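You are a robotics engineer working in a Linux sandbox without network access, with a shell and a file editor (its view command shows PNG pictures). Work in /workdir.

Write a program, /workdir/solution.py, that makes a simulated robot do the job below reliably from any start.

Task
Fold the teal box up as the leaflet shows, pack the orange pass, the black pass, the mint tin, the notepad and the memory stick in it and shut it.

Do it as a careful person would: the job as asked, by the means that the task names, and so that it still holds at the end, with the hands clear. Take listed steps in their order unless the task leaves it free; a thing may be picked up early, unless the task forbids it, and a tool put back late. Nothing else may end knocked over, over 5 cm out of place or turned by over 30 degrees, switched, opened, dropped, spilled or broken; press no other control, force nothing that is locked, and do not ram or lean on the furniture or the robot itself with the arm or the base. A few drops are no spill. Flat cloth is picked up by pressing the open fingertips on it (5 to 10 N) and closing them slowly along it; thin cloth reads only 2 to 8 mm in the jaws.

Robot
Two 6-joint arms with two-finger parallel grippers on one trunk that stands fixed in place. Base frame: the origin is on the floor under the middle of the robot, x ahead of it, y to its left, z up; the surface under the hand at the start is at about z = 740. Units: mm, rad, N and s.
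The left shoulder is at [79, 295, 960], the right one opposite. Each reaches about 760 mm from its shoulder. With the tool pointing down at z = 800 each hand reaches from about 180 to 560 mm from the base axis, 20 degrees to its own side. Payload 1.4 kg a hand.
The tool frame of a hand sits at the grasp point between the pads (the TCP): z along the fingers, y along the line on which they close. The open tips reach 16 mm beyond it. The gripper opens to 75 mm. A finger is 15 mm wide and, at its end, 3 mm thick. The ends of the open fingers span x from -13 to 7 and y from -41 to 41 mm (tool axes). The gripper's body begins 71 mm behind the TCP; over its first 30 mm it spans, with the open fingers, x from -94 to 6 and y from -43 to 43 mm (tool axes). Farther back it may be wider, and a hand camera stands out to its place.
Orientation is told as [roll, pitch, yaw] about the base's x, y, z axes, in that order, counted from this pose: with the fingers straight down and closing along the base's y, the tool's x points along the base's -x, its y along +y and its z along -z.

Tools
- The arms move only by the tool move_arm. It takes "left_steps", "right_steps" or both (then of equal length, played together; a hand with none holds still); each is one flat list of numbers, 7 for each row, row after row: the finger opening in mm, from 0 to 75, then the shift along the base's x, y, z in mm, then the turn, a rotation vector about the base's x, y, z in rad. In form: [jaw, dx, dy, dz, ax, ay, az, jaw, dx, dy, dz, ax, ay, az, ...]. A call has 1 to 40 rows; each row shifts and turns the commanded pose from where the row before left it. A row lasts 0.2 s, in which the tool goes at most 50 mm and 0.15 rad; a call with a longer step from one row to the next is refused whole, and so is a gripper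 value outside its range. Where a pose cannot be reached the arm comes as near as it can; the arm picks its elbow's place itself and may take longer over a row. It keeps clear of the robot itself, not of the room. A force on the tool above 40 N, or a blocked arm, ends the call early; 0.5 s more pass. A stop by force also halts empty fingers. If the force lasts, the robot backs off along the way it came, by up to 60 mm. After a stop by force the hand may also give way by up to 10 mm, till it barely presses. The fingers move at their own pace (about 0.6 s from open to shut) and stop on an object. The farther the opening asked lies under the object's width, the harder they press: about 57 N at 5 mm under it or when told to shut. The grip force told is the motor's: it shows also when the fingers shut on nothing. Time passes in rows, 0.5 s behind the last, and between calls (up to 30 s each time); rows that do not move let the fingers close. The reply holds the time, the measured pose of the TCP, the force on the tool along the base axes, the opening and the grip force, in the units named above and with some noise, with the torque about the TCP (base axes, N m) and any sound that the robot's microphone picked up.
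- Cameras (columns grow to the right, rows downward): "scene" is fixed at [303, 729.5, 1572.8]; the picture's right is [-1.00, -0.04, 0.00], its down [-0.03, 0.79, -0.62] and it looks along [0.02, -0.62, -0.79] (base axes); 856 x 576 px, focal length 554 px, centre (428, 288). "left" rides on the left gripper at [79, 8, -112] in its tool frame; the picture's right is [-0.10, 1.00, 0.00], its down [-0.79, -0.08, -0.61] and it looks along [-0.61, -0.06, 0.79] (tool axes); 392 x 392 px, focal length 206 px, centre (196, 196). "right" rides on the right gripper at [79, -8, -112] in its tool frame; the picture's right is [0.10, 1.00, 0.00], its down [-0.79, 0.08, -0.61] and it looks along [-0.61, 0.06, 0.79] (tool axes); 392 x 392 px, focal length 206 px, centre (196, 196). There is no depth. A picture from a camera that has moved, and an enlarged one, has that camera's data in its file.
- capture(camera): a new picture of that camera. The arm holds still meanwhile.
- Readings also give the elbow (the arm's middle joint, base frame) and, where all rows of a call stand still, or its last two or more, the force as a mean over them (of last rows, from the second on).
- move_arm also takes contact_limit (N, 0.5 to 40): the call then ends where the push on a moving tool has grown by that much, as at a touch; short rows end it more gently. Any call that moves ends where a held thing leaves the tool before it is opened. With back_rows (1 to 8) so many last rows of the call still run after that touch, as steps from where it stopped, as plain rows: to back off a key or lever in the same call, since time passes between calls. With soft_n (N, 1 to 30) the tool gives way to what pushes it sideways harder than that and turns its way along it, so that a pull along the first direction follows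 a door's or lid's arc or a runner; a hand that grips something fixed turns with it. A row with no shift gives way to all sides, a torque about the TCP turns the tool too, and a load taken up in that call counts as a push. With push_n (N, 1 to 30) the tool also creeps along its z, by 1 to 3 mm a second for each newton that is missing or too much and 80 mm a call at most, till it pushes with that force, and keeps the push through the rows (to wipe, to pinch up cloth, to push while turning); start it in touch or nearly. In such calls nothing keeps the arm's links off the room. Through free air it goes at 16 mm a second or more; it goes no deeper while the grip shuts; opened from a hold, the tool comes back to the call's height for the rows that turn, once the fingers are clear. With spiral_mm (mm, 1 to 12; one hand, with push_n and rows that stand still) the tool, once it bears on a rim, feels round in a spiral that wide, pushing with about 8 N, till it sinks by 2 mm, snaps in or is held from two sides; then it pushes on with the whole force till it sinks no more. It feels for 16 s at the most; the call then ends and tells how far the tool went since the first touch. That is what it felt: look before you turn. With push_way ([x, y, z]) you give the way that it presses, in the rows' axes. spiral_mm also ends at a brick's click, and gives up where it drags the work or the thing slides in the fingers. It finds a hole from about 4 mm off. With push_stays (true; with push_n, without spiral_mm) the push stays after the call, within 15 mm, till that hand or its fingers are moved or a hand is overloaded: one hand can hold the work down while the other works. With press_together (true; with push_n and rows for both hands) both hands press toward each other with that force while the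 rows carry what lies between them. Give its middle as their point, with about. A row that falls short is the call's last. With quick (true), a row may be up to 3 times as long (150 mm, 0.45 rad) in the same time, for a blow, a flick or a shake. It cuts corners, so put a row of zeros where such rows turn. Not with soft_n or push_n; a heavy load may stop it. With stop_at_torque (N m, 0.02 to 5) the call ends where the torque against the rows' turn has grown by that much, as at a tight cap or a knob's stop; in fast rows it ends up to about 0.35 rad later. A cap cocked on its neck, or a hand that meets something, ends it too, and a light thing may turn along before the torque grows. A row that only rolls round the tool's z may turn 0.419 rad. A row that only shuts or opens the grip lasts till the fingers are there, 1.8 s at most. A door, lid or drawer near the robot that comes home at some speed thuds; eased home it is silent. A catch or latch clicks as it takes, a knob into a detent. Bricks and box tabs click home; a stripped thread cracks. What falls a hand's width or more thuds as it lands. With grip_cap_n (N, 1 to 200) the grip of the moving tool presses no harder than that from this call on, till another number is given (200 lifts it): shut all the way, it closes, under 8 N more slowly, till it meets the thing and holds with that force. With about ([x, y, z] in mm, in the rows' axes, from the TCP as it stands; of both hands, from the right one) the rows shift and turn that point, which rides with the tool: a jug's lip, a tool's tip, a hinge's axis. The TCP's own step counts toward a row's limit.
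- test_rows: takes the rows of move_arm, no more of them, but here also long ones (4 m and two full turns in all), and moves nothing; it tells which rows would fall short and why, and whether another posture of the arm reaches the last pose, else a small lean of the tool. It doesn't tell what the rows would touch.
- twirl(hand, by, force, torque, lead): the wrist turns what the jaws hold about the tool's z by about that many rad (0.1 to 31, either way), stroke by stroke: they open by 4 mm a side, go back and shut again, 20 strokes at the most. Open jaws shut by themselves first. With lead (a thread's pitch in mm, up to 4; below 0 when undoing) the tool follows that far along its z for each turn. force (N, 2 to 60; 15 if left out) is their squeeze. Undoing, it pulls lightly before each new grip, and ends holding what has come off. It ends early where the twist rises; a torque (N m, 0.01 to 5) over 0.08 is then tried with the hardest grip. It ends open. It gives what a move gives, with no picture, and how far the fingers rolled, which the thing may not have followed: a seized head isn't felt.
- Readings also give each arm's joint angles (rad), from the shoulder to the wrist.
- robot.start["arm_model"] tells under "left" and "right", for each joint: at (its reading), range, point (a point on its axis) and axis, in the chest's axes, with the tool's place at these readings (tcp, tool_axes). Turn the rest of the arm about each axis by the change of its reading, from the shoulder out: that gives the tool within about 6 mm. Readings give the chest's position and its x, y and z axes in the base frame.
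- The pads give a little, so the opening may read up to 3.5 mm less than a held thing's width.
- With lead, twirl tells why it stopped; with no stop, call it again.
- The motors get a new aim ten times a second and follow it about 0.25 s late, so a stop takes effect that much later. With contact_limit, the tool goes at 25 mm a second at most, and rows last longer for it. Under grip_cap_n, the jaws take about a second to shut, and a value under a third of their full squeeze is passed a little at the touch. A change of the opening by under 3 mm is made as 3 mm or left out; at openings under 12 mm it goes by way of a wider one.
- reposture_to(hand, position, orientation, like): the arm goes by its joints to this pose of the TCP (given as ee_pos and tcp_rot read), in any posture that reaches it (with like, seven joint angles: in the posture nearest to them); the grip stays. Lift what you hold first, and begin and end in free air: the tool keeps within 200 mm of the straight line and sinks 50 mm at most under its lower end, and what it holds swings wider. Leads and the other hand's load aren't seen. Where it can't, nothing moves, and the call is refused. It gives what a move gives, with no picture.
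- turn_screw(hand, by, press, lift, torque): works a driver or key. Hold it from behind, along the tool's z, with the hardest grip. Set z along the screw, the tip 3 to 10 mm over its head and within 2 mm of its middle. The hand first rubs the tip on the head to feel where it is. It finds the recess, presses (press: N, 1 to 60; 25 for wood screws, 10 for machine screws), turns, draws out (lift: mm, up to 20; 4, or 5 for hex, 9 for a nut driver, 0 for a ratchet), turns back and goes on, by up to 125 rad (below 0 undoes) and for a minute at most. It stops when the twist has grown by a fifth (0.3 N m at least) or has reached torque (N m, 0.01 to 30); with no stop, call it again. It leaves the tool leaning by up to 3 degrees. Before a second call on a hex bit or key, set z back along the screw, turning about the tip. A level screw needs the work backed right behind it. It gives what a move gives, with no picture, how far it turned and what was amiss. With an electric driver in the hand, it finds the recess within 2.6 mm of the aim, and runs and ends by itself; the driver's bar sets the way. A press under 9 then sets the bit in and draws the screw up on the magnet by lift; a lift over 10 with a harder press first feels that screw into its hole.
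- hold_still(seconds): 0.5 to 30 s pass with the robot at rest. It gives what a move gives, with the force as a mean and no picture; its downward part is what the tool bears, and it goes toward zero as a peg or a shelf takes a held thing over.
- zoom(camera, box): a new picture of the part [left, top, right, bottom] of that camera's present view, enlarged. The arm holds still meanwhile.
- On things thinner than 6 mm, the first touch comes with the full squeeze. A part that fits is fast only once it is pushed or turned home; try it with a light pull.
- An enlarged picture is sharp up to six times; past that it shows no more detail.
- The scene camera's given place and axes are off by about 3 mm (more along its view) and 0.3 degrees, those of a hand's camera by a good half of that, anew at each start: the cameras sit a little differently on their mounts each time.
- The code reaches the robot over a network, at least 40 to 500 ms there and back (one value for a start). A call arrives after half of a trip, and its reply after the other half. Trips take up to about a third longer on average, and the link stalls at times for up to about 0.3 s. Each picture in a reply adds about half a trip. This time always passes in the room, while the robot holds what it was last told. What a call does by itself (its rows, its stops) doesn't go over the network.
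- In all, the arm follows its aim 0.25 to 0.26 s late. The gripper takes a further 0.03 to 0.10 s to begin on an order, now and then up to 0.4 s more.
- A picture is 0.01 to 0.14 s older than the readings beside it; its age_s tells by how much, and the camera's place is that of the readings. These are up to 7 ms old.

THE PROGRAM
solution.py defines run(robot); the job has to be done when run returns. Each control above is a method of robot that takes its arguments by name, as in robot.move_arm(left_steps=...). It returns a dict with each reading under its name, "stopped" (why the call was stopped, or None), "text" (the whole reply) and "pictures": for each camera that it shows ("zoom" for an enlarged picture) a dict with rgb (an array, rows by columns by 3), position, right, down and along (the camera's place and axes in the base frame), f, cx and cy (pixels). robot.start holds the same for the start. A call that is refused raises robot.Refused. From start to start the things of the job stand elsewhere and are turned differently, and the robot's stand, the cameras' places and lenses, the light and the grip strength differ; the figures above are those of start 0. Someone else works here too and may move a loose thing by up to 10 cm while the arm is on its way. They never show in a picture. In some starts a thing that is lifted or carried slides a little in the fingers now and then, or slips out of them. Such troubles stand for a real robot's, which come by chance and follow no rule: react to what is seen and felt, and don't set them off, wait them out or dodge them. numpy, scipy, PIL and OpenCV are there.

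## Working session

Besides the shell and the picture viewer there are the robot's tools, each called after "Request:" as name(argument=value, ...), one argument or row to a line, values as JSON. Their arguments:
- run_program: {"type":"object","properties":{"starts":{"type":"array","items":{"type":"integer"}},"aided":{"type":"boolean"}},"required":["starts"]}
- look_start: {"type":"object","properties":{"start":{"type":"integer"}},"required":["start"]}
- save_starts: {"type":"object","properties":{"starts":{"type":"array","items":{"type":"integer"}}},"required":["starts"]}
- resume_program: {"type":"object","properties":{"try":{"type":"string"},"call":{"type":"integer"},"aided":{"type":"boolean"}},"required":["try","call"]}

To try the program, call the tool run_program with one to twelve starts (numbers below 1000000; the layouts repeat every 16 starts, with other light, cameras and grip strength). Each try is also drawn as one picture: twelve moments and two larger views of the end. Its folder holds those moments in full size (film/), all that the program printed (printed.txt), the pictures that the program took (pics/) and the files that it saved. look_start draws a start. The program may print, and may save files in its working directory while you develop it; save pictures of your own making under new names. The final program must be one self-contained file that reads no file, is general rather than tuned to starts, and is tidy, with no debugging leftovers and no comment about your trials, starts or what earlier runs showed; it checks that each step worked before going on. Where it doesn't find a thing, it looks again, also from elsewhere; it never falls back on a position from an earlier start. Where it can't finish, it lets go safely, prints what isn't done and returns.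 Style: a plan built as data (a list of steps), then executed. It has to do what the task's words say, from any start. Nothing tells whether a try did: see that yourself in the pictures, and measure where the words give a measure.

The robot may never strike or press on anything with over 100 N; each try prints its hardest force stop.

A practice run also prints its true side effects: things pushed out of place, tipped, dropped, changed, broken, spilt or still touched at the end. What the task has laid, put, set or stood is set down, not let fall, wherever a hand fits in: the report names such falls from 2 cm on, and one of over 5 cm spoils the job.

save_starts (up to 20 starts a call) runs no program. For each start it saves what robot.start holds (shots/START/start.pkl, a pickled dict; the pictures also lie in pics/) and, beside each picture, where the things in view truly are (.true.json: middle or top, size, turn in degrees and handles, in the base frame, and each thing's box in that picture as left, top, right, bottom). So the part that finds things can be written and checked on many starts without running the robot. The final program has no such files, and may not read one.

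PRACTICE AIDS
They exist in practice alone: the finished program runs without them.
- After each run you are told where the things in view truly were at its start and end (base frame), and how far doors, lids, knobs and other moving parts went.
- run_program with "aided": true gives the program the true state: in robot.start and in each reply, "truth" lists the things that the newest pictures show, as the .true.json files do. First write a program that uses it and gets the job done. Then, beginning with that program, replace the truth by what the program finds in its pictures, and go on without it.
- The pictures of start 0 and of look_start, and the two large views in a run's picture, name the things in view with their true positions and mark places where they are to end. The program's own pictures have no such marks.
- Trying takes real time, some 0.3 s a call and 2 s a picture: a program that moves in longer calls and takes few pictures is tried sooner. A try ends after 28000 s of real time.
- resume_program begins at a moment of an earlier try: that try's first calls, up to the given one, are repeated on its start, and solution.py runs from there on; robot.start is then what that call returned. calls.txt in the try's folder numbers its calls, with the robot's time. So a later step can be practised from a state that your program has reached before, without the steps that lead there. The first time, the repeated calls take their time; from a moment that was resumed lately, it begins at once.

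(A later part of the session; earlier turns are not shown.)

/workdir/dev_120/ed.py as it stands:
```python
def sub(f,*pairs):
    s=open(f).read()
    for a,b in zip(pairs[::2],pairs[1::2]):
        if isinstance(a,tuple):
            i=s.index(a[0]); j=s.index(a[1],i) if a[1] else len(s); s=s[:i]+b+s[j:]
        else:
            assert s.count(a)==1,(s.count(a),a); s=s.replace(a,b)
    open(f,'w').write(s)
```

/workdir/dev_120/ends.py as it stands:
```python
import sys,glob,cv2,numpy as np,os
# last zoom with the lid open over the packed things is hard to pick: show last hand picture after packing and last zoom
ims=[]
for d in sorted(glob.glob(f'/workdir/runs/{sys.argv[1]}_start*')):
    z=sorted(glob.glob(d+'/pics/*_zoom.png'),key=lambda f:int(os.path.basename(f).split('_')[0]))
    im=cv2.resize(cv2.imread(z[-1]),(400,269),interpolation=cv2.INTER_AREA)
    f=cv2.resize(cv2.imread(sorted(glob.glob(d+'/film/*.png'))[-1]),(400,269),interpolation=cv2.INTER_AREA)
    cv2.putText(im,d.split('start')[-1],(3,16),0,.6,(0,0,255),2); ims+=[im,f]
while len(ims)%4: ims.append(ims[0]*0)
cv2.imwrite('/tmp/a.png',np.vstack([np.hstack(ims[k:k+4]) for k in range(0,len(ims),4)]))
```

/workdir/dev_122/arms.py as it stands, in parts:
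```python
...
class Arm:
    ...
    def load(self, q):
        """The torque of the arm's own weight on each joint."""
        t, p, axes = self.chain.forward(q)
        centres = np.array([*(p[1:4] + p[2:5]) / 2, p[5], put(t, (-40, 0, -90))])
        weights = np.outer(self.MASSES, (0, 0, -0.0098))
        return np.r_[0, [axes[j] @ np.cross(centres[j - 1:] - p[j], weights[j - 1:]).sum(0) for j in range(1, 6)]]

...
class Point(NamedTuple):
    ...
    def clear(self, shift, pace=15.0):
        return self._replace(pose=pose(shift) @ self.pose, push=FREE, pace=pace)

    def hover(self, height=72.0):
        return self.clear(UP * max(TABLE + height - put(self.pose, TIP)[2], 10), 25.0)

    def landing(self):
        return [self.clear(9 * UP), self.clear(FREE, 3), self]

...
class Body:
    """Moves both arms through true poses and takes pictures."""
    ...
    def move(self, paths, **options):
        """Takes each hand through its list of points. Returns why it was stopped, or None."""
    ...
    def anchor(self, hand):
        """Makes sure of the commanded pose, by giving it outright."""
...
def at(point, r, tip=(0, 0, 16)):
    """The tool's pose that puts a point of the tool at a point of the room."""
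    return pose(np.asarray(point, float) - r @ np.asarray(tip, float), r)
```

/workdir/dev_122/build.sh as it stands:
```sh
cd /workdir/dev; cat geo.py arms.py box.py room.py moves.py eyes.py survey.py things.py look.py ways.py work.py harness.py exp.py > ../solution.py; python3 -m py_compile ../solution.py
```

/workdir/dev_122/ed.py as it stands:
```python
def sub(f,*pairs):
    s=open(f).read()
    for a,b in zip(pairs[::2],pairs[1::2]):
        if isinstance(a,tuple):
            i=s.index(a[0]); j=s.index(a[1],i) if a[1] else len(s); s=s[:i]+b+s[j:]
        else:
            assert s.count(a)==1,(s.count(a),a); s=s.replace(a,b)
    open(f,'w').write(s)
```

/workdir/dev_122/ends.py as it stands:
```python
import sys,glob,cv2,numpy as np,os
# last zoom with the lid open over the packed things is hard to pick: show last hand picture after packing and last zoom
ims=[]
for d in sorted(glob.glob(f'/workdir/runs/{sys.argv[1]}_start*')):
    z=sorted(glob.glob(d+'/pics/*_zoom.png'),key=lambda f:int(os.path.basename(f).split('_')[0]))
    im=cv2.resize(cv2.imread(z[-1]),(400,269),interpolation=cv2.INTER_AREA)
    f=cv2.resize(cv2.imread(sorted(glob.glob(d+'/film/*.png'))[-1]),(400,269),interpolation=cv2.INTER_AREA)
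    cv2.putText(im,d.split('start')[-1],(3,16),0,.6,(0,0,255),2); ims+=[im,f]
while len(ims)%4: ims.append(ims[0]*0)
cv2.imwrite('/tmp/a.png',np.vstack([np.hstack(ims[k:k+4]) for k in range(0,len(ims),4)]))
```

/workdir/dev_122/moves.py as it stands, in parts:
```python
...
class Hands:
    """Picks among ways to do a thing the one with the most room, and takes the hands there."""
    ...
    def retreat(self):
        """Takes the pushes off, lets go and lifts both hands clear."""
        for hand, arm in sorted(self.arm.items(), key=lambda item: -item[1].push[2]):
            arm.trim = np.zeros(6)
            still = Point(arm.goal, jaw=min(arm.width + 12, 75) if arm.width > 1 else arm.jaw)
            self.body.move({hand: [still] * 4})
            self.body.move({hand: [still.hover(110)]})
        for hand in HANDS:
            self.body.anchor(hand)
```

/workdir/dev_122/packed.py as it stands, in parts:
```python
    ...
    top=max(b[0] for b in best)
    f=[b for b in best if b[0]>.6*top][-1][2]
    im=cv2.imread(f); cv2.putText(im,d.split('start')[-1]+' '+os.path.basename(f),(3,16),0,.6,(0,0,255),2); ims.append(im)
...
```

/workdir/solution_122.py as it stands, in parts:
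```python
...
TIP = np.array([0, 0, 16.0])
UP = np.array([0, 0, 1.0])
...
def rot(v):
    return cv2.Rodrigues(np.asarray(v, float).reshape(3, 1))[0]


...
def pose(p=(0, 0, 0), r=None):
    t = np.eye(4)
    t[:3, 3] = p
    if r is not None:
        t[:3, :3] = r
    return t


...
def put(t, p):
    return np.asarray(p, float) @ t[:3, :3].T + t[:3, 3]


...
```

```bash
cd /workdir
cat > solution.py <<'E'
def run(robot):
    print(robot.start["text"])
    w = min(robot.start["left_grip_width"] + 12, 75)
    print(robot.move_arm(left_steps=[w,0,0,0,0,0,0]*4)["text"])
    print(robot.test_rows(left_steps=[w,0,0,22,0,0,0]*5)["text"])
    print(robot.move_arm(left_steps=[w,0,0,22,0,0,0]*5)["text"])
E
```

```text
(no output)
```

Request:
resume_program(
  try="123_start292",
  call=644,
)

```text
start 292: the program ran to its end; ended at 1196 s after 3 calls; force stops 1, the hardest at 40 N; side effects: welcome left dust is still touched; picture: runs/124_start292/film.png
truly, at the start (base frame, mm): teal box middle [522.0, -85.0, 741.0], turned 32.0 degrees; orange pass middle [418.0, -334.0, 748.0], turned 51.0 degrees; teal box inside top [521.0, -84.0, 743.0], turned 32.0 degrees; black pass middle [631.0, -383.0, 748.0], turned 0.0 degrees; mint tin middle [536.0, 287.0, 749.0], turned -44.0 degrees; notepad middle [651.0, 494.0, 749.0], turned -43.0 degrees; memory stick middle [446.0, 491.0, 749.0], turned 15.0 degrees; green lanyard head middle [450.0, -739.0, 795.0], turned -90.0 degrees; teal box left front ear middle [470.0, -255.0, 741.0], turned to -0.0 degrees (shut 90.0, open 0.0); long lanyard rest middle [441.0, -815.0, 765.0], turned -90.0 degrees; teal box left side middle [408.0, -155.0, 741.0], turned to 0.0 degrees (shut 90.0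, open 0.0); teal box lid flap middle [344.0, 204.0, 741.0], turned to 0.0 degrees (shut 90.0, open 0.0); teal box inner wall middle [615.0, -236.0, 741.0], turned to -0.0 degrees (shut 90.0, open 0.0); teal box wall top middle [599.0, -211.0, 741.0], turned to -0.0 degrees (shut 90.0, open 0.0); teal box front wall middle [584.0, -186.0, 741.0], turned to -0.0 degrees (shut 90.0, open 0.0)
truly, at the end (base frame, mm): teal box middle [432.0, -21.0, 742.0], turned -27.0 degrees; orange pass middle [410.0, -439.0, 748.0], turned 0.0 degrees; teal box inside top [433.0, -20.0, 743.0], turned -27.0 degrees; black pass middle [514.0, -442.0, 748.0], turned -10.0 degrees; mint tin middle [407.0, 549.0, 749.0], turned 27.0 degrees; notepad middle [508.0, 412.0, 749.0], turned -45.0 degrees; memory stick middle [446.0, 491.0, 749.0], turned 15.0 degrees; teal box left lid wing middle [447.0, 235.0, 762.0], turned to 85.6 degrees (shut 90.0, open 0.0); teal box lid middle [538.0, 184.0, 741.0], turned to 0.0 degrees (shut 90.0, open 0.0); teal box left back ear middle [404.0, 92.0, 768.0], turned to 91.4 degrees (shut 90.0, open 0.0); teal box back wall middle [486.0, 84.0, 741.0], turned to -0.0 degrees (shut 90.0, open 0.0); teal box lid flap middle [588.0, 281.0, 742.0], turned to 0.1 degrees (shut 90.0, open 0.0); teal box right lid wing middle [633.0, 139.0, 762.0], turned to 81.6 degrees (shut 90.0, open 0.0); teal box right back ear middle [539.0, 17.0, 768.0], turned to 100.1 degrees (shut 90.0, open 0.0); teal box left side middle [338.0, 27.0, 768.0], turned to 90.5 degrees (shut 90.0, open 0.0); teal box right side middle [527.0, -70.0, 768.0], turned to 90.4 degrees (shut 90.0, open 0.0)
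truly, parts that move: teal box left front ear turns from 90 (shut) to 0 (open) degrees: -0 at the start, -72.5 to 141.5 on the way, 89.6 at the end; teal box left side turns from 90 (shut) to 0 (open) degrees: 0 at the start, 0 to 159.8 on the way, 90.5 at the end; teal box lid flap turns from 90 (shut) to 0 (open) degrees: 0 at the start, 0 to 0.1 on the way, 0.1 at the end; teal box inner wall turns from 90 (shut) to 0 (open) degrees: -0 at the start, -0.1 to 110 on the way, 89.4 at the end; teal box wall top turns from 90 (shut) to 0 (open) degrees: -0 at the start, -0.2 to 99.9 on the way, 89.9 at the end; teal box front wall turns from 90 (shut) to 0 (open) degrees: -0 at the start, -0.1 to 90.5 on the way, 89.5 at the end; teal box right lid wing turns from 90 (shut) to 0 (open) degrees: 0 at the start, 0 to 157.7 on the way, 81.6 at the end; teal box back wall turns from 90 (shut) to 0 (open) degrees: -0 at the start, -0.1 to 2.3 on the way, -0 at the end
0.663]
right_elbow: [86.9, -320.9, 1224.0]
left joints allow a turn about the tool's z of: [0.349, -0.175]
chest position: [-0.1, -0.1, 959.9]
chest axes: [[1.0, 0.0, 0.0001], [0.0, 1.0, 0.0001], [-0.0001, -0.0001, 1.0]]
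stops so far: 1, the hardest at 40 N
stopped in row 35 (left hand): the force on the tool passed its limit at 40 N (the readings are from after the stop); the commanded pose is now the measured one
clock: 1194.8
left_ee_pos: [446.9, 220.4, 762.4]
left_tcp_rot: [-0.499, 0.037, -1.937]
left_contact_force: [-2.1, 0.6, 4.7]
left_mean force: [-3.39, 1.09, 5.2]
left_moment: [-0.4, -0.82, 0.0]
left_grip_width: 31.2
left_grip_force: 0.0
left_joint angles: [0.333, 1.204, 0.0, 0.941, 1.496, 1.618, -1.581]
left_elbow: [312.1, 213.0, 1055.0]
right_ee_pos: [251.8, -481.9, 989.2]
right_tcp_rot: [-0.031, -0.035, 0.011]
right_contact_force: [-0.6, 0.9, -0.9]
right_mean force: [-0.34, 0.74, -0.68]
right_moment: [0.0, 0.01, 0.0]
right_grip_width: 0.0
right_grip_force: 45.3
right_joint angles: [-0.654, 0.052, 0.0, 1.73, 1.311, 1.574, -0.663]
right_elbow: [86.9, -320.9, 1224.0]
left joints allow a turn about the tool's z of: [0.349, -0.175]
chest position: [-0.3, 0.0, 959.9]
chest axes: [[1.0, 0.0, 0.0002], [0.0, 1.0, 0.0], [-0.0002, 0.0, 1.0]]
stops so far: 1, the hardest at 40 N
left hand would fall short: row 2, 3, 4, 5 (row 2: joint 4 at its end (1 is at the shoulder); short by 12.0 mm and 0.0 rad; no clear posture reaches the last pose from here; it does with the tool turned by [0.087, -0.227, -0.087] rad about the base axes)
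clock: 1195.8
left_ee_pos: [449.6, 219.0, 778.8]
left_tcp_rot: [-0.475, 0.028, -1.951]
left_contact_force: [0.8, -0.7, -0.9]
left_moment: [-0.01, -0.25, 0.0]
left_grip_width: 31.4
left_grip_force: 0.1
left_joint angles: [0.335, 1.155, 0.0, 0.962, 1.499, 1.618, -1.599]
left_elbow: [307.1, 213.9, 1067.2]
left hand out of reach, approached as far as the arm can: row 2 (row 2: joint 4 at its end (1 is at the shoulder); short by 12.0 mm and 0.0 rad)
right_ee_pos: [251.8, -482.0, 989.2]
right_tcp_rot: [-0.031, -0.035, 0.011]
right_contact_force: [-0.3, 0.5, -0.9]
right_moment: [-0.02, -0.04, 0.01]
right_grip_width: 0.0
right_grip_force: 44.8
right_joint angles: [-0.654, 0.052, 0.0, 1.73, 1.311, 1.574, -0.663]
right_elbow: [86.9, -320.9, 1224.0]
left joints allow a turn about the tool's z of: [0.349, 0.0]
chest position: [-0.1, 0.0, 959.9]
chest axes: [[1.0, 0.0, 0.0], [0.0, 1.0, 0.0], [0.0, 0.0, 1.0]]
stops so far: 1, the hardest at 40 N
```

```bash
cd /workdir; cp solution_122.py solution.py; cd dev; sed -i 's/if b\[0\]>.6\*top/if b[0]>=.6*top/' packed.py; python3 packed.py 123; cp /tmp/a.png /tmp/b.png; python3 ends.py 123; cat geo.py | sed -n 1,181p
```

```text
import contextlib
import copy
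import functools
import itertools
import re
from dataclasses import dataclass
from typing import NamedTuple

import cv2
import numpy as np
from numpy.lib.stride_tricks import sliding_window_view
from scipy.optimize import least_squares
from scipy.spatial.distance import cdist
from scipy.spatial.transform import Rotation

HANDS = ("left", "right")
TABLE = 740.0
CARD = 3.0
DOWN = np.diag([-1.0, 1.0, -1.0])
TIP = np.array([0, 0, 16.0])
UP = np.array([0, 0, 1.0])
FREE = np.zeros(3)


# ---------------------------------------------------------------- geometry

def vec(*a):
    return np.array(a, float)


def unit(a):
    return np.asarray(a, float) / np.maximum(np.linalg.norm(a, axis=-1, keepdims=True), 1e-9)


def dot(a, b):
    return (a * b).sum(-1)


def grid(*values):
    return list(itertools.product(*values))


def score_of(option):
    return option[0]


def rot(v):
    return cv2.Rodrigues(np.asarray(v, float).reshape(3, 1))[0]


def rotvec(r):
    return Rotation.from_matrix(r).as_rotvec()


def pose(p=(0, 0, 0), r=None):
    t = np.eye(4)
    t[:3, 3] = p
    if r is not None:
        t[:3, :3] = r
    return t


def inv(t):
    return pose(-t[:3, :3].T @ t[:3, 3], t[:3, :3].T)


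def put(t, p):
    return np.asarray(p, float) @ t[:3, :3].T + t[:3, 3]


def turn(point, axis, angle):
    r = rot(np.asarray(axis, float) * angle)
    return pose(point - r @ np.asarray(point, float), r)


def flat_pose(x, y, yaw):
    return pose((x, y, TABLE), rot((0, 0, yaw)))


def yaw_of(t):
    return np.arctan2(t[1, 0], t[0, 0])


def wrap(a):
    return (a + np.pi) % (2 * np.pi) - np.pi


def gap(a, b):
    """The shift and the turn that lead from pose a to pose b."""
    return np.r_[b[:3, 3] - a[:3, 3], rotvec(b[:3, :3] @ a[:3, :3].T)]


def distance(a, b, radius=150):
    """How far apart two poses are, for a thing of some radius."""
    return np.linalg.norm(gap(a, b) * (1, 1, 1, radius, radius, radius))


def moved(t, d):
    return pose(t[:3, 3] + d[:3], rot(d[3:]) @ t[:3, :3])


def reading(reply, hand):
    r = Rotation.from_euler("xyz", reply[hand + "_tcp_rot"]).as_matrix()
    return pose(reply[hand + "_ee_pos"], r @ DOWN)


class Chain:
    """The six joints of one arm."""

    USED = [0, 1, 3, 4, 5, 6]

    def __init__(self, model):
        self.at = np.array(model["at"])[self.USED]
        self.range = np.array(model["range"])[self.USED]
        self.points = np.array(model["point"])[self.USED] + (0, 0, 960)
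        self.axes = np.array([unit(model["axis"][j]) for j in self.USED])
        u, _, vt = np.linalg.svd(np.array(model["tool_axes"]).T)
        self.tool = pose(np.array(model["tcp"]) + (0, 0, 960), u @ vt)
        self.twists = [(turn(p, a, np.pi / 2) - turn(p, a, -np.pi / 2)) / 2 for p, a in zip(self.points, self.axes)]

    def forward(self, q):
        """The tool's pose, and each joint's point and axis."""
        t, points, axes = np.eye(4), [], []
        for p, a, twist, d in zip(self.points, self.axes, self.twists, np.moveaxis(q - self.at, -1, 0)[..., None, None]):
            t = t + t @ (np.sin(d) * twist + (1 - np.cos(d)) * (twist @ twist))
            points.append(t[..., :3, :3] @ p + t[..., :3, 3])
            axes.append(t[..., :3, :3] @ a)
        return t @ self.tool, np.stack(points, -2), np.stack(axes, -2)

    def solve(self, goal, q):
        """The joint angles for a pose, found from q on, and the miss in mm."""
        q = np.array(q, float)
        for _ in range(40):
            t, points, axes = self.forward(q)
            miss = gap(t, goal) * (1, 1, 1, 200, 200, 200)
            if np.linalg.norm(miss) < 0.05:
                break
            jac = np.c_[np.cross(axes, t[:3, 3] - points), 200 * axes].T
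            step = np.linalg.solve(jac.T @ jac + 25 * np.eye(6), jac.T @ miss)
            q = np.clip(q + step / max(1, np.abs(step).max() / 0.4), *self.range.T)
        return q, np.linalg.norm(miss)


# ---------------------------------------------------------------- pictures

class View:
    """A picture with the pose and the lens of its camera."""

    def __init__(self, picture):
        rgb = np.asarray(picture["rgb"])[..., :3].astype(np.float32)
        some = rgb[::4, ::4].reshape(-1, 3) + 1
        white = np.average(some, 0, some.min(1) ** 3 * (some.min(1) > 0.6 * some.max(1)) * (some.max(1) < 250) + 1e-3)
        self.rgb = rgb * (180 / white).astype(np.float32)
        u, _, vt = np.linalg.svd(np.c_[picture["right"], picture["down"], picture["along"]])
        self.pose = pose(picture["position"], u @ vt)
        self.f = picture["f"]
        self.centre = vec(picture["cx"], picture["cy"]) - 0.5
        r, g, b = cv2.split(self.rgb)
        self.tint = (g + b) / 2 - r
        r, g, b = cv2.split(cv2.GaussianBlur(self.rgb, (0, 0), 0.8))
        self.teal = ((np.minimum(g, b) - r > 0.25 * g + 3) & (b > 0.8 * g) & (b < 1.35 * g)).astype(np.float32)
        self.red, self.warmth = r, r / (g + b + 12)
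        self.hidden = np.zeros(r.shape, np.float32)

    def project(self, points, camera=None):
        p = put(inv(self.pose if camera is None else camera), points)
        return self.centre + self.f * p[..., :2] / np.maximum(p[..., 2:], 1.0)

    def inside(self, px, margin=1):
        h, w = self.tint.shape
        return (px > margin).all(-1) & (px[..., 0] < w - 1 - margin) & (px[..., 1] < h - 1 - margin)


def sample(image, px):
    px = np.clip(px, -10, 3000).astype(np.float32)
    shape = px.shape[:-1]
    if not px.size:
        return np.zeros(shape + image.shape[2:])
    px = px.reshape(-1, shape[-1] if len(shape) > 1 else 1, 2)
    out = cv2.remap(image.astype(np.float32, copy=False), px[..., 0], px[..., 1], cv2.INTER_LINEAR)
    return out.reshape(shape + image.shape[2:])
```

View /tmp/b.png

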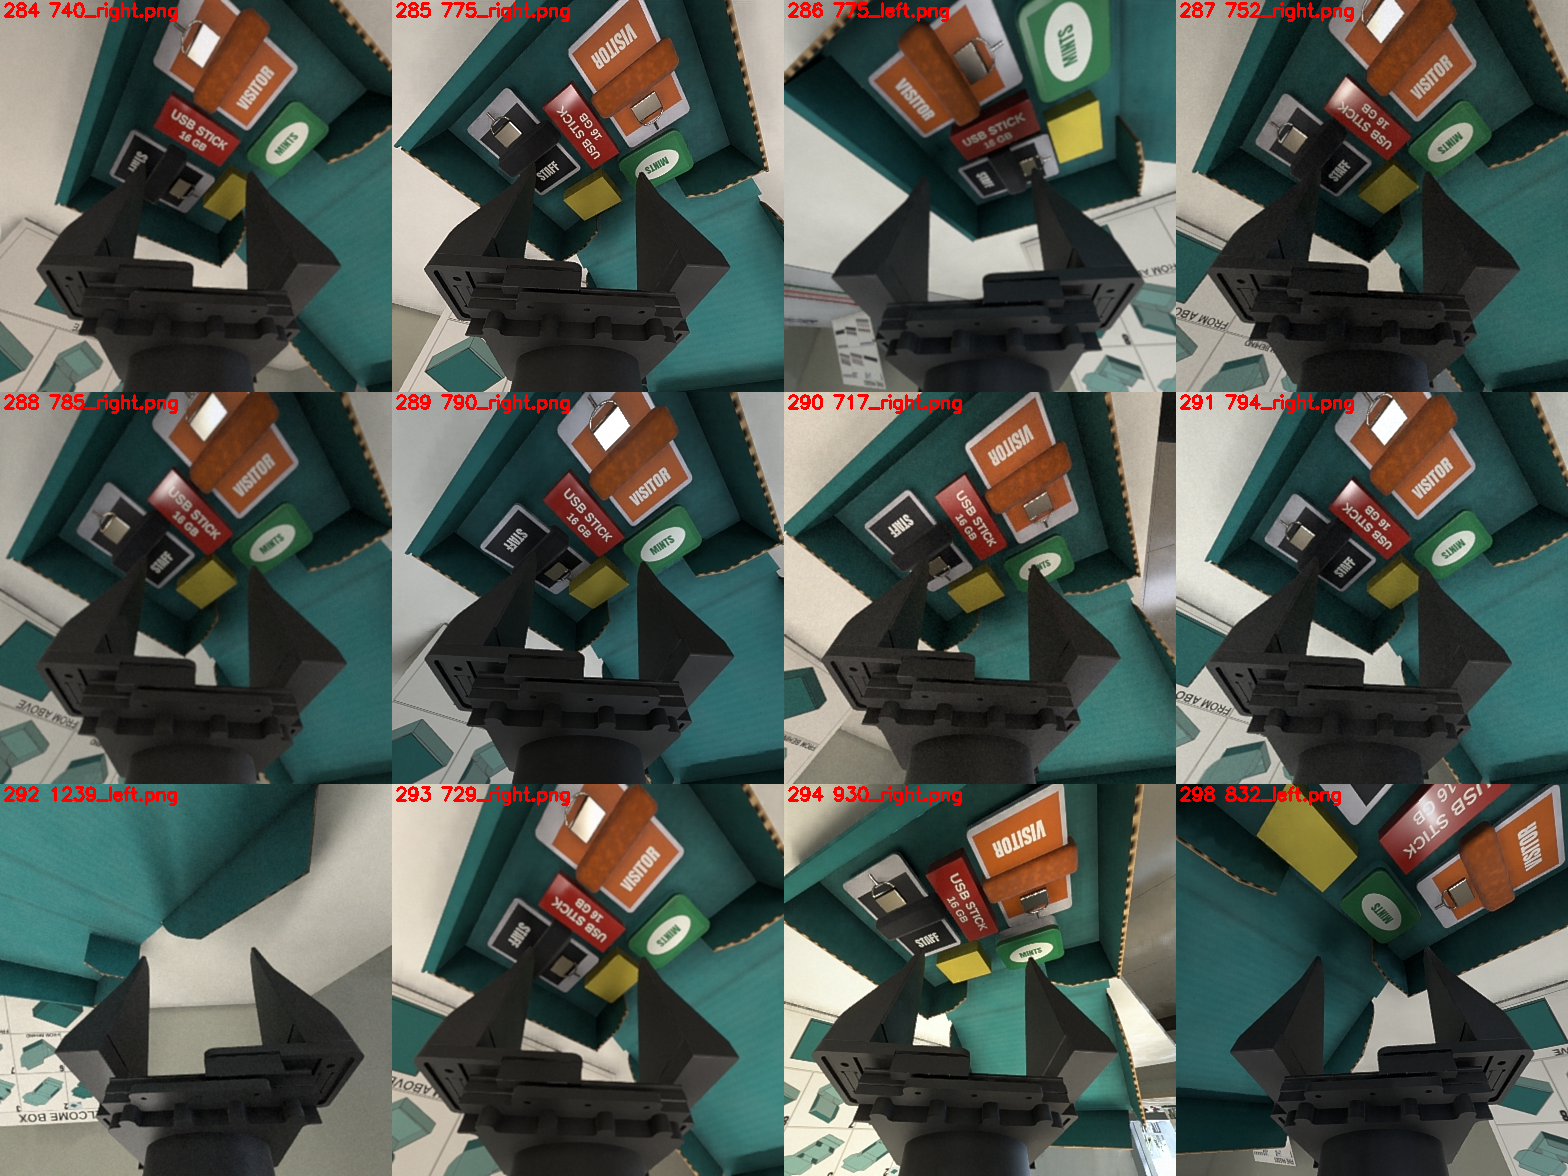

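View /tmp/a.png

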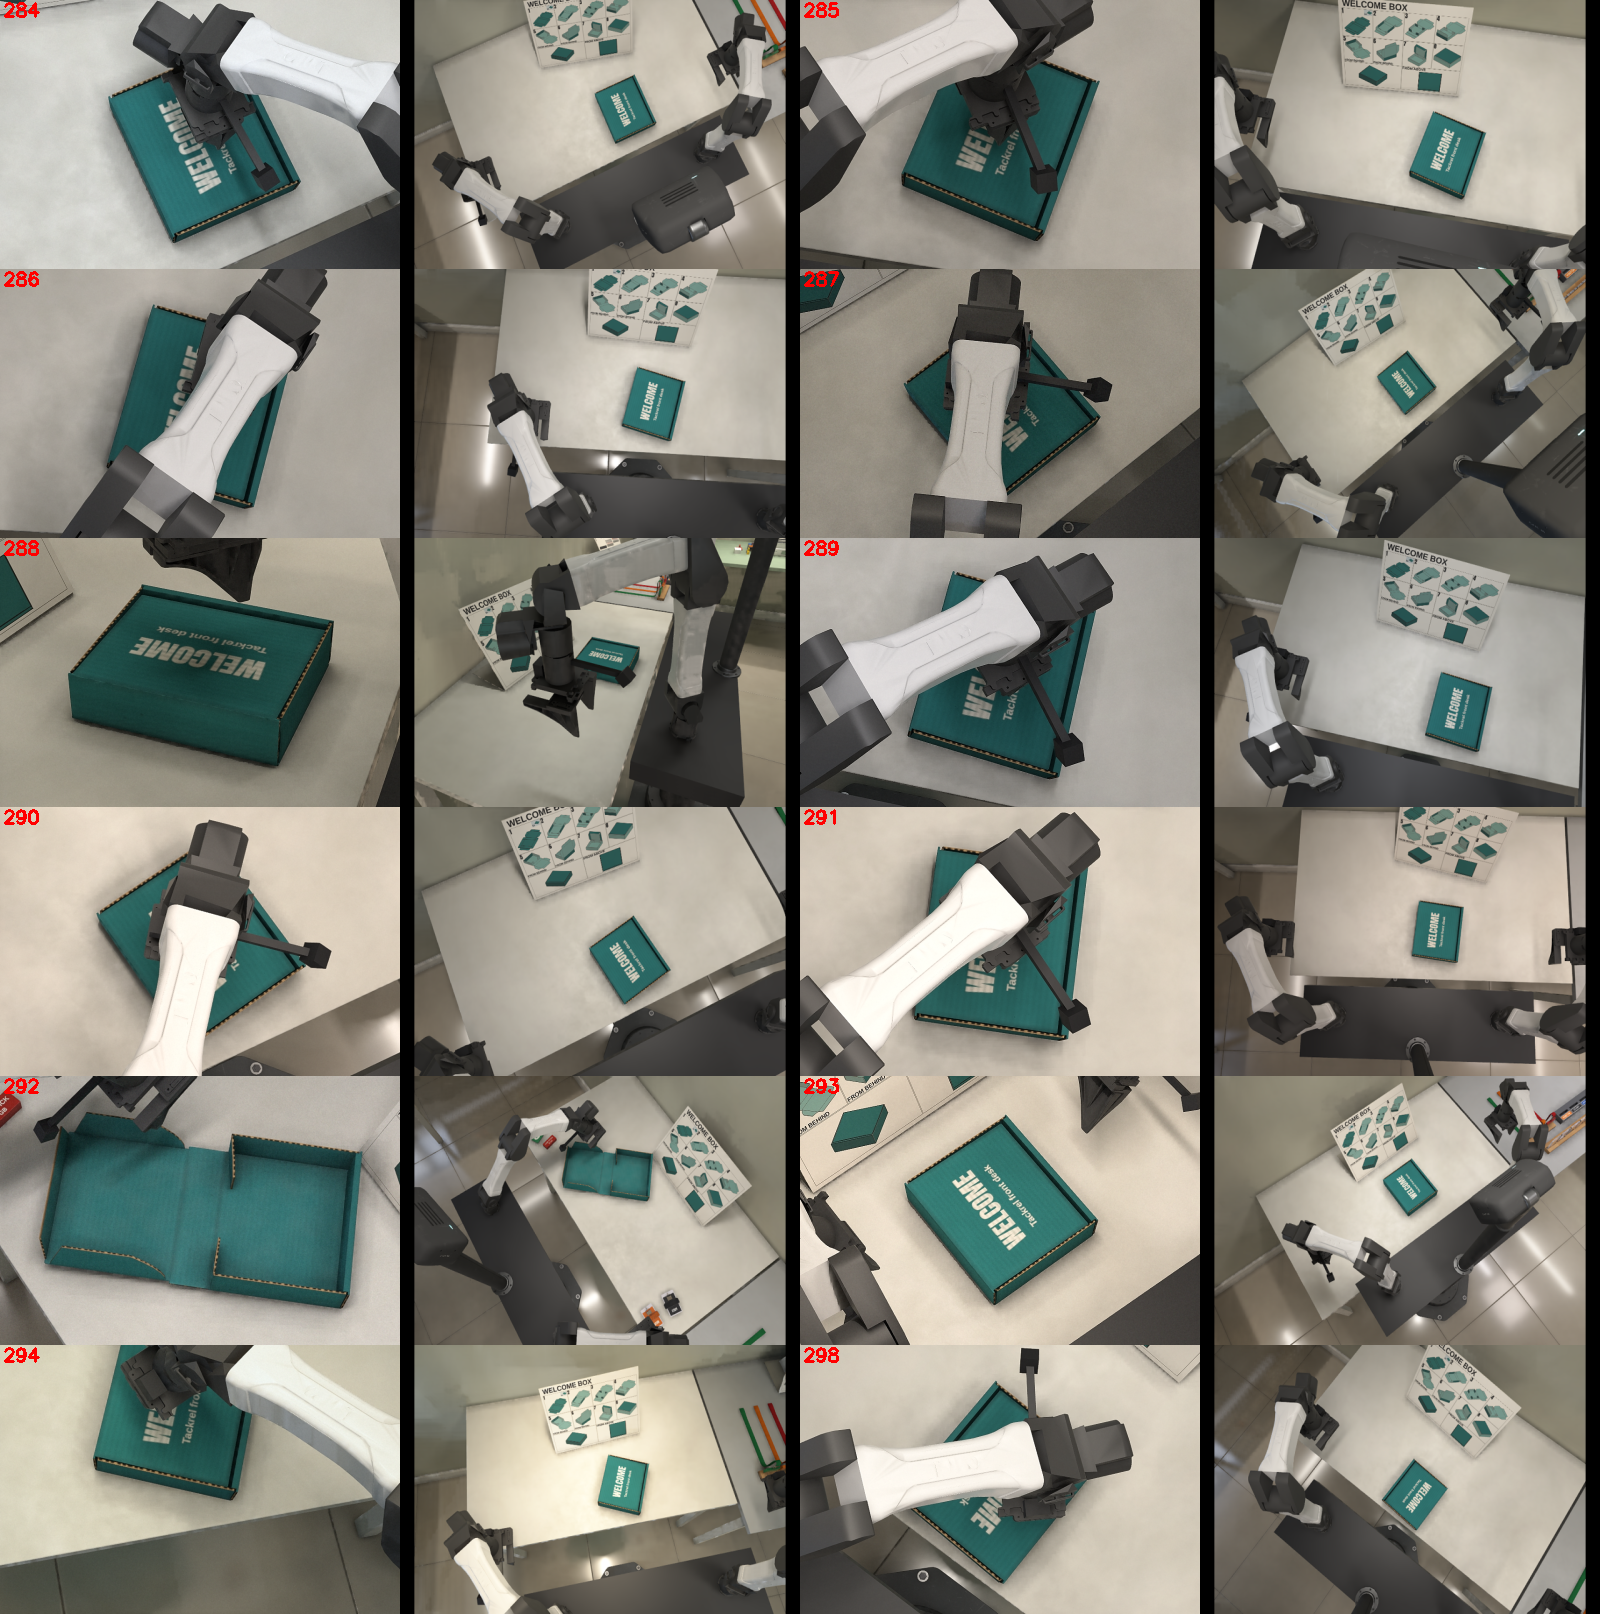

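Request:
save_starts(
  starts=[292],
)

```text
shots/292: start.pkl, pics/000_scene.true.json, pics/000_right.true.json, pics/000_left.true.json
```

```bash
cd /workdir/dev; cat > /tmp/e.py <<'E'
from ed import sub
sub('moves.py', '''        """Takes the pushes off, lets go and lifts both hands clear."""''',
'''        """Takes the pushes off, lets go and lifts both hands clear. A hand that can't keep its lean for that comes upright."""''',
'''            self.body.move({hand: [still.hover(110)]})
''', '''            if self.body.move({hand: [still.hover(110)]}):
                self.body.anchor(hand)
                self.body.move({hand: [still.hover(110).upright()]})
''')
sub('arms.py', '''    def landing(self):''', '''    def upright(self):
        r = self.pose[:3, :3]
        return self._replace(pose=at(put(self.pose, TIP), rot(np.cross(UP, r[:, 2])) @ r))

    def landing(self):''')
E
PYTHONPATH=. python3 /tmp/e.py; python3 final.py; cd ..; cp solution.py /tmp/new.py; diff solution.py solution_122.py; ls shots/292
python3 - <<'E'
import pickle
s=pickle.load(open('/workdir/shots/292/start.pkl','rb'))
src=open('/tmp/new.py').read()
src+=f'''

MODEL={s["arm_model"]!r}
def run(robot):
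    robot.start["arm_model"]=MODEL
    body=Body(robot)
    hands=Hands.__new__(Hands); hands.body=body; hands.arm=body.arm
    body.arm["right"].jaw=0
    hands.retreat()
    for k in ("left_ee_pos","left_tcp_rot","left_grip_width","right_ee_pos"): print(k, body.reply[k])
'''
open('/workdir/solution.py','w').write(src)
E
```

```text
undefined {'trouble'}
unused ['_', '__init__', 'run']
attrs only stored []
2369 lines; longest 171
326,329d325
<     def upright(self):
<         r = self.pose[:3, :3]
<         return self._replace(pose=at(put(self.pose, TIP), rot(np.cross(UP, r[:, 2])) @ r))
< 
845c841
<         """Takes the pushes off, lets go and lifts both hands clear. A hand that can't keep its lean for that comes upright."""
---
>         """Takes the pushes off, lets go and lifts both hands clear."""
850,852c846
<             if self.body.move({hand: [still.hover(110)]}):
<                 self.body.anchor(hand)
<                 self.body.move({hand: [still.hover(110).upright()]})
---
>             self.body.move({hand: [still.hover(110)]})
pics
start.pkl
```

Request:
resume_program(
  try="123_start292",
  call=644,
)

```text
start 292: the program ran to its end; ended at 1202 s after 8 calls; force stops 1, the hardest at 40 N; side effects: none; picture: runs/126_start292/film.png
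truly, at the start (base frame, mm): teal box middle [522.0, -85.0, 741.0], turned 32.0 degrees; orange pass middle [418.0, -334.0, 748.0], turned 51.0 degrees; teal box inside top [521.0, -84.0, 743.0], turned 32.0 degrees; black pass middle [631.0, -383.0, 748.0], turned 0.0 degrees; mint tin middle [536.0, 287.0, 749.0], turned -44.0 degrees; notepad middle [651.0, 494.0, 749.0], turned -43.0 degrees; memory stick middle [446.0, 491.0, 749.0], turned 15.0 degrees; green lanyard head middle [450.0, -739.0, 795.0], turned -90.0 degrees; teal box left front ear middle [470.0, -255.0, 741.0], turned to -0.0 degrees (shut 90.0, open 0.0); long lanyard rest middle [441.0, -815.0, 765.0], turned -90.0 degrees; teal box left side middle [408.0, -155.0, 741.0], turned to 0.0 degrees (shut 90.0, open 0.0); teal box lid flap middle [344.0, 204.0, 741.0], turned to 0.0 degrees (shut 90.0, open 0.0); teal box inner wall middle [615.0, -236.0, 741.0], turned to -0.0 degrees (shut 90.0, open 0.0); teal box wall top middle [599.0, -211.0, 741.0], turned to -0.0 degrees (shut 90.0, open 0.0); teal box front wall middle [584.0, -186.0, 741.0], turned to -0.0 degrees (shut 90.0, open 0.0)
truly, at the end (base frame, mm): teal box middle [432.0, -22.0, 742.0], turned -27.0 degrees; orange pass middle [410.0, -439.0, 748.0], turned 0.0 degrees; teal box inside top [433.0, -21.0, 743.0], turned -27.0 degrees; black pass middle [514.0, -442.0, 748.0], turned -10.0 degrees; mint tin middle [407.0, 549.0, 749.0], turned 27.0 degrees; memory stick middle [446.0, 491.0, 749.0], turned 15.0 degrees; teal box left lid wing middle [445.0, 235.0, 762.0], turned to 79.6 degrees (shut 90.0, open 0.0); teal box lid middle [537.0, 184.0, 741.0], turned to 0.0 degrees (shut 90.0, open 0.0); teal box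 left back ear middle [404.0, 91.0, 768.0], turned to 91.4 degrees (shut 90.0, open 0.0); teal box back wall middle [486.0, 83.0, 741.0], turned to -0.0 degrees (shut 90.0, open 0.0); teal box lid flap middle [587.0, 281.0, 742.0], turned to 0.1 degrees (shut 90.0, open 0.0); teal box right lid wing middle [633.0, 139.0, 762.0], turned to 81.6 degrees (shut 90.0, open 0.0); teal box left side middle [338.0, 26.0, 768.0], turned to 90.5 degrees (shut 90.0, open 0.0); teal box right back ear middle [539.0, 17.0, 768.0], turned to 100.1 degrees (shut 90.0, open 0.0); teal box right side middle [527.0, -70.0, 768.0], turned to 90.4 degrees (shut 90.0, open 0.0); teal box wall top middle [392.0, -101.0, 795.0], turned to 89.8 degrees (shut 90.0, open 0.0)
truly, parts that move: teal box left front ear turns from 90 (shut) to 0 (open) degrees: -0 at the start, -0 to -0 on the way, -0 at the end; teal box left side turns from 90 (shut) to 0 (open) degrees: 0 at the start, 0 to 90.5 on the way, 90.5 at the end; teal box lid flap turns from 90 (shut) to 0 (open) degrees: 0 at the start, 0 to 0.1 on the way, 0.1 at the end; teal box inner wall turns from 90 (shut) to 0 (open) degrees: -0 at the start, -0 to -0 on the way, -0 at the end; teal box wall top turns from 90 (shut) to 0 (open) degrees: -0 at the start, -0 to 89.8 on the way, 89.8 at the end; teal box front wall turns from 90 (shut) to 0 (open) degrees: -0 at the start, -0 to -0 on the way, -0 at the end; teal box left lid wing turns from 90 (shut) to 0 (open) degrees: 150.5 at the start, 79.6 to 150.5 on the way, 79.6 at the end; teal box lid turns from 90 (shut) to 0 (open) degrees: 0 at the start, 0 to 0 on the way, 0 at the end
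left_ee_pos [439.6, 225.6, 862.0]
left_tcp_rot [-0.029, 0.0, -1.924]
left_grip_width 31.4
right_ee_pos [252.4, -481.7, 999.2]
```

```bash
cd /workdir/dev; python3 final.py; cd ..; cp solution.py solution_127.py; cp -r dev dev_127 2>/dev/null; python3 -c "import solution; print(len(solution.PLAN))"; ls runs | sed 's/.*start//' | sort -n | uniq | awk '$1>=400' | tr '\n' ' '; df -h /workdir | tail -1
```

```text
undefined {'trouble'}
unused ['_', '__init__', 'run']
attrs only stored []
2369 lines; longest 171
40
/dev/vda        252G   70G   12G  86% /
```

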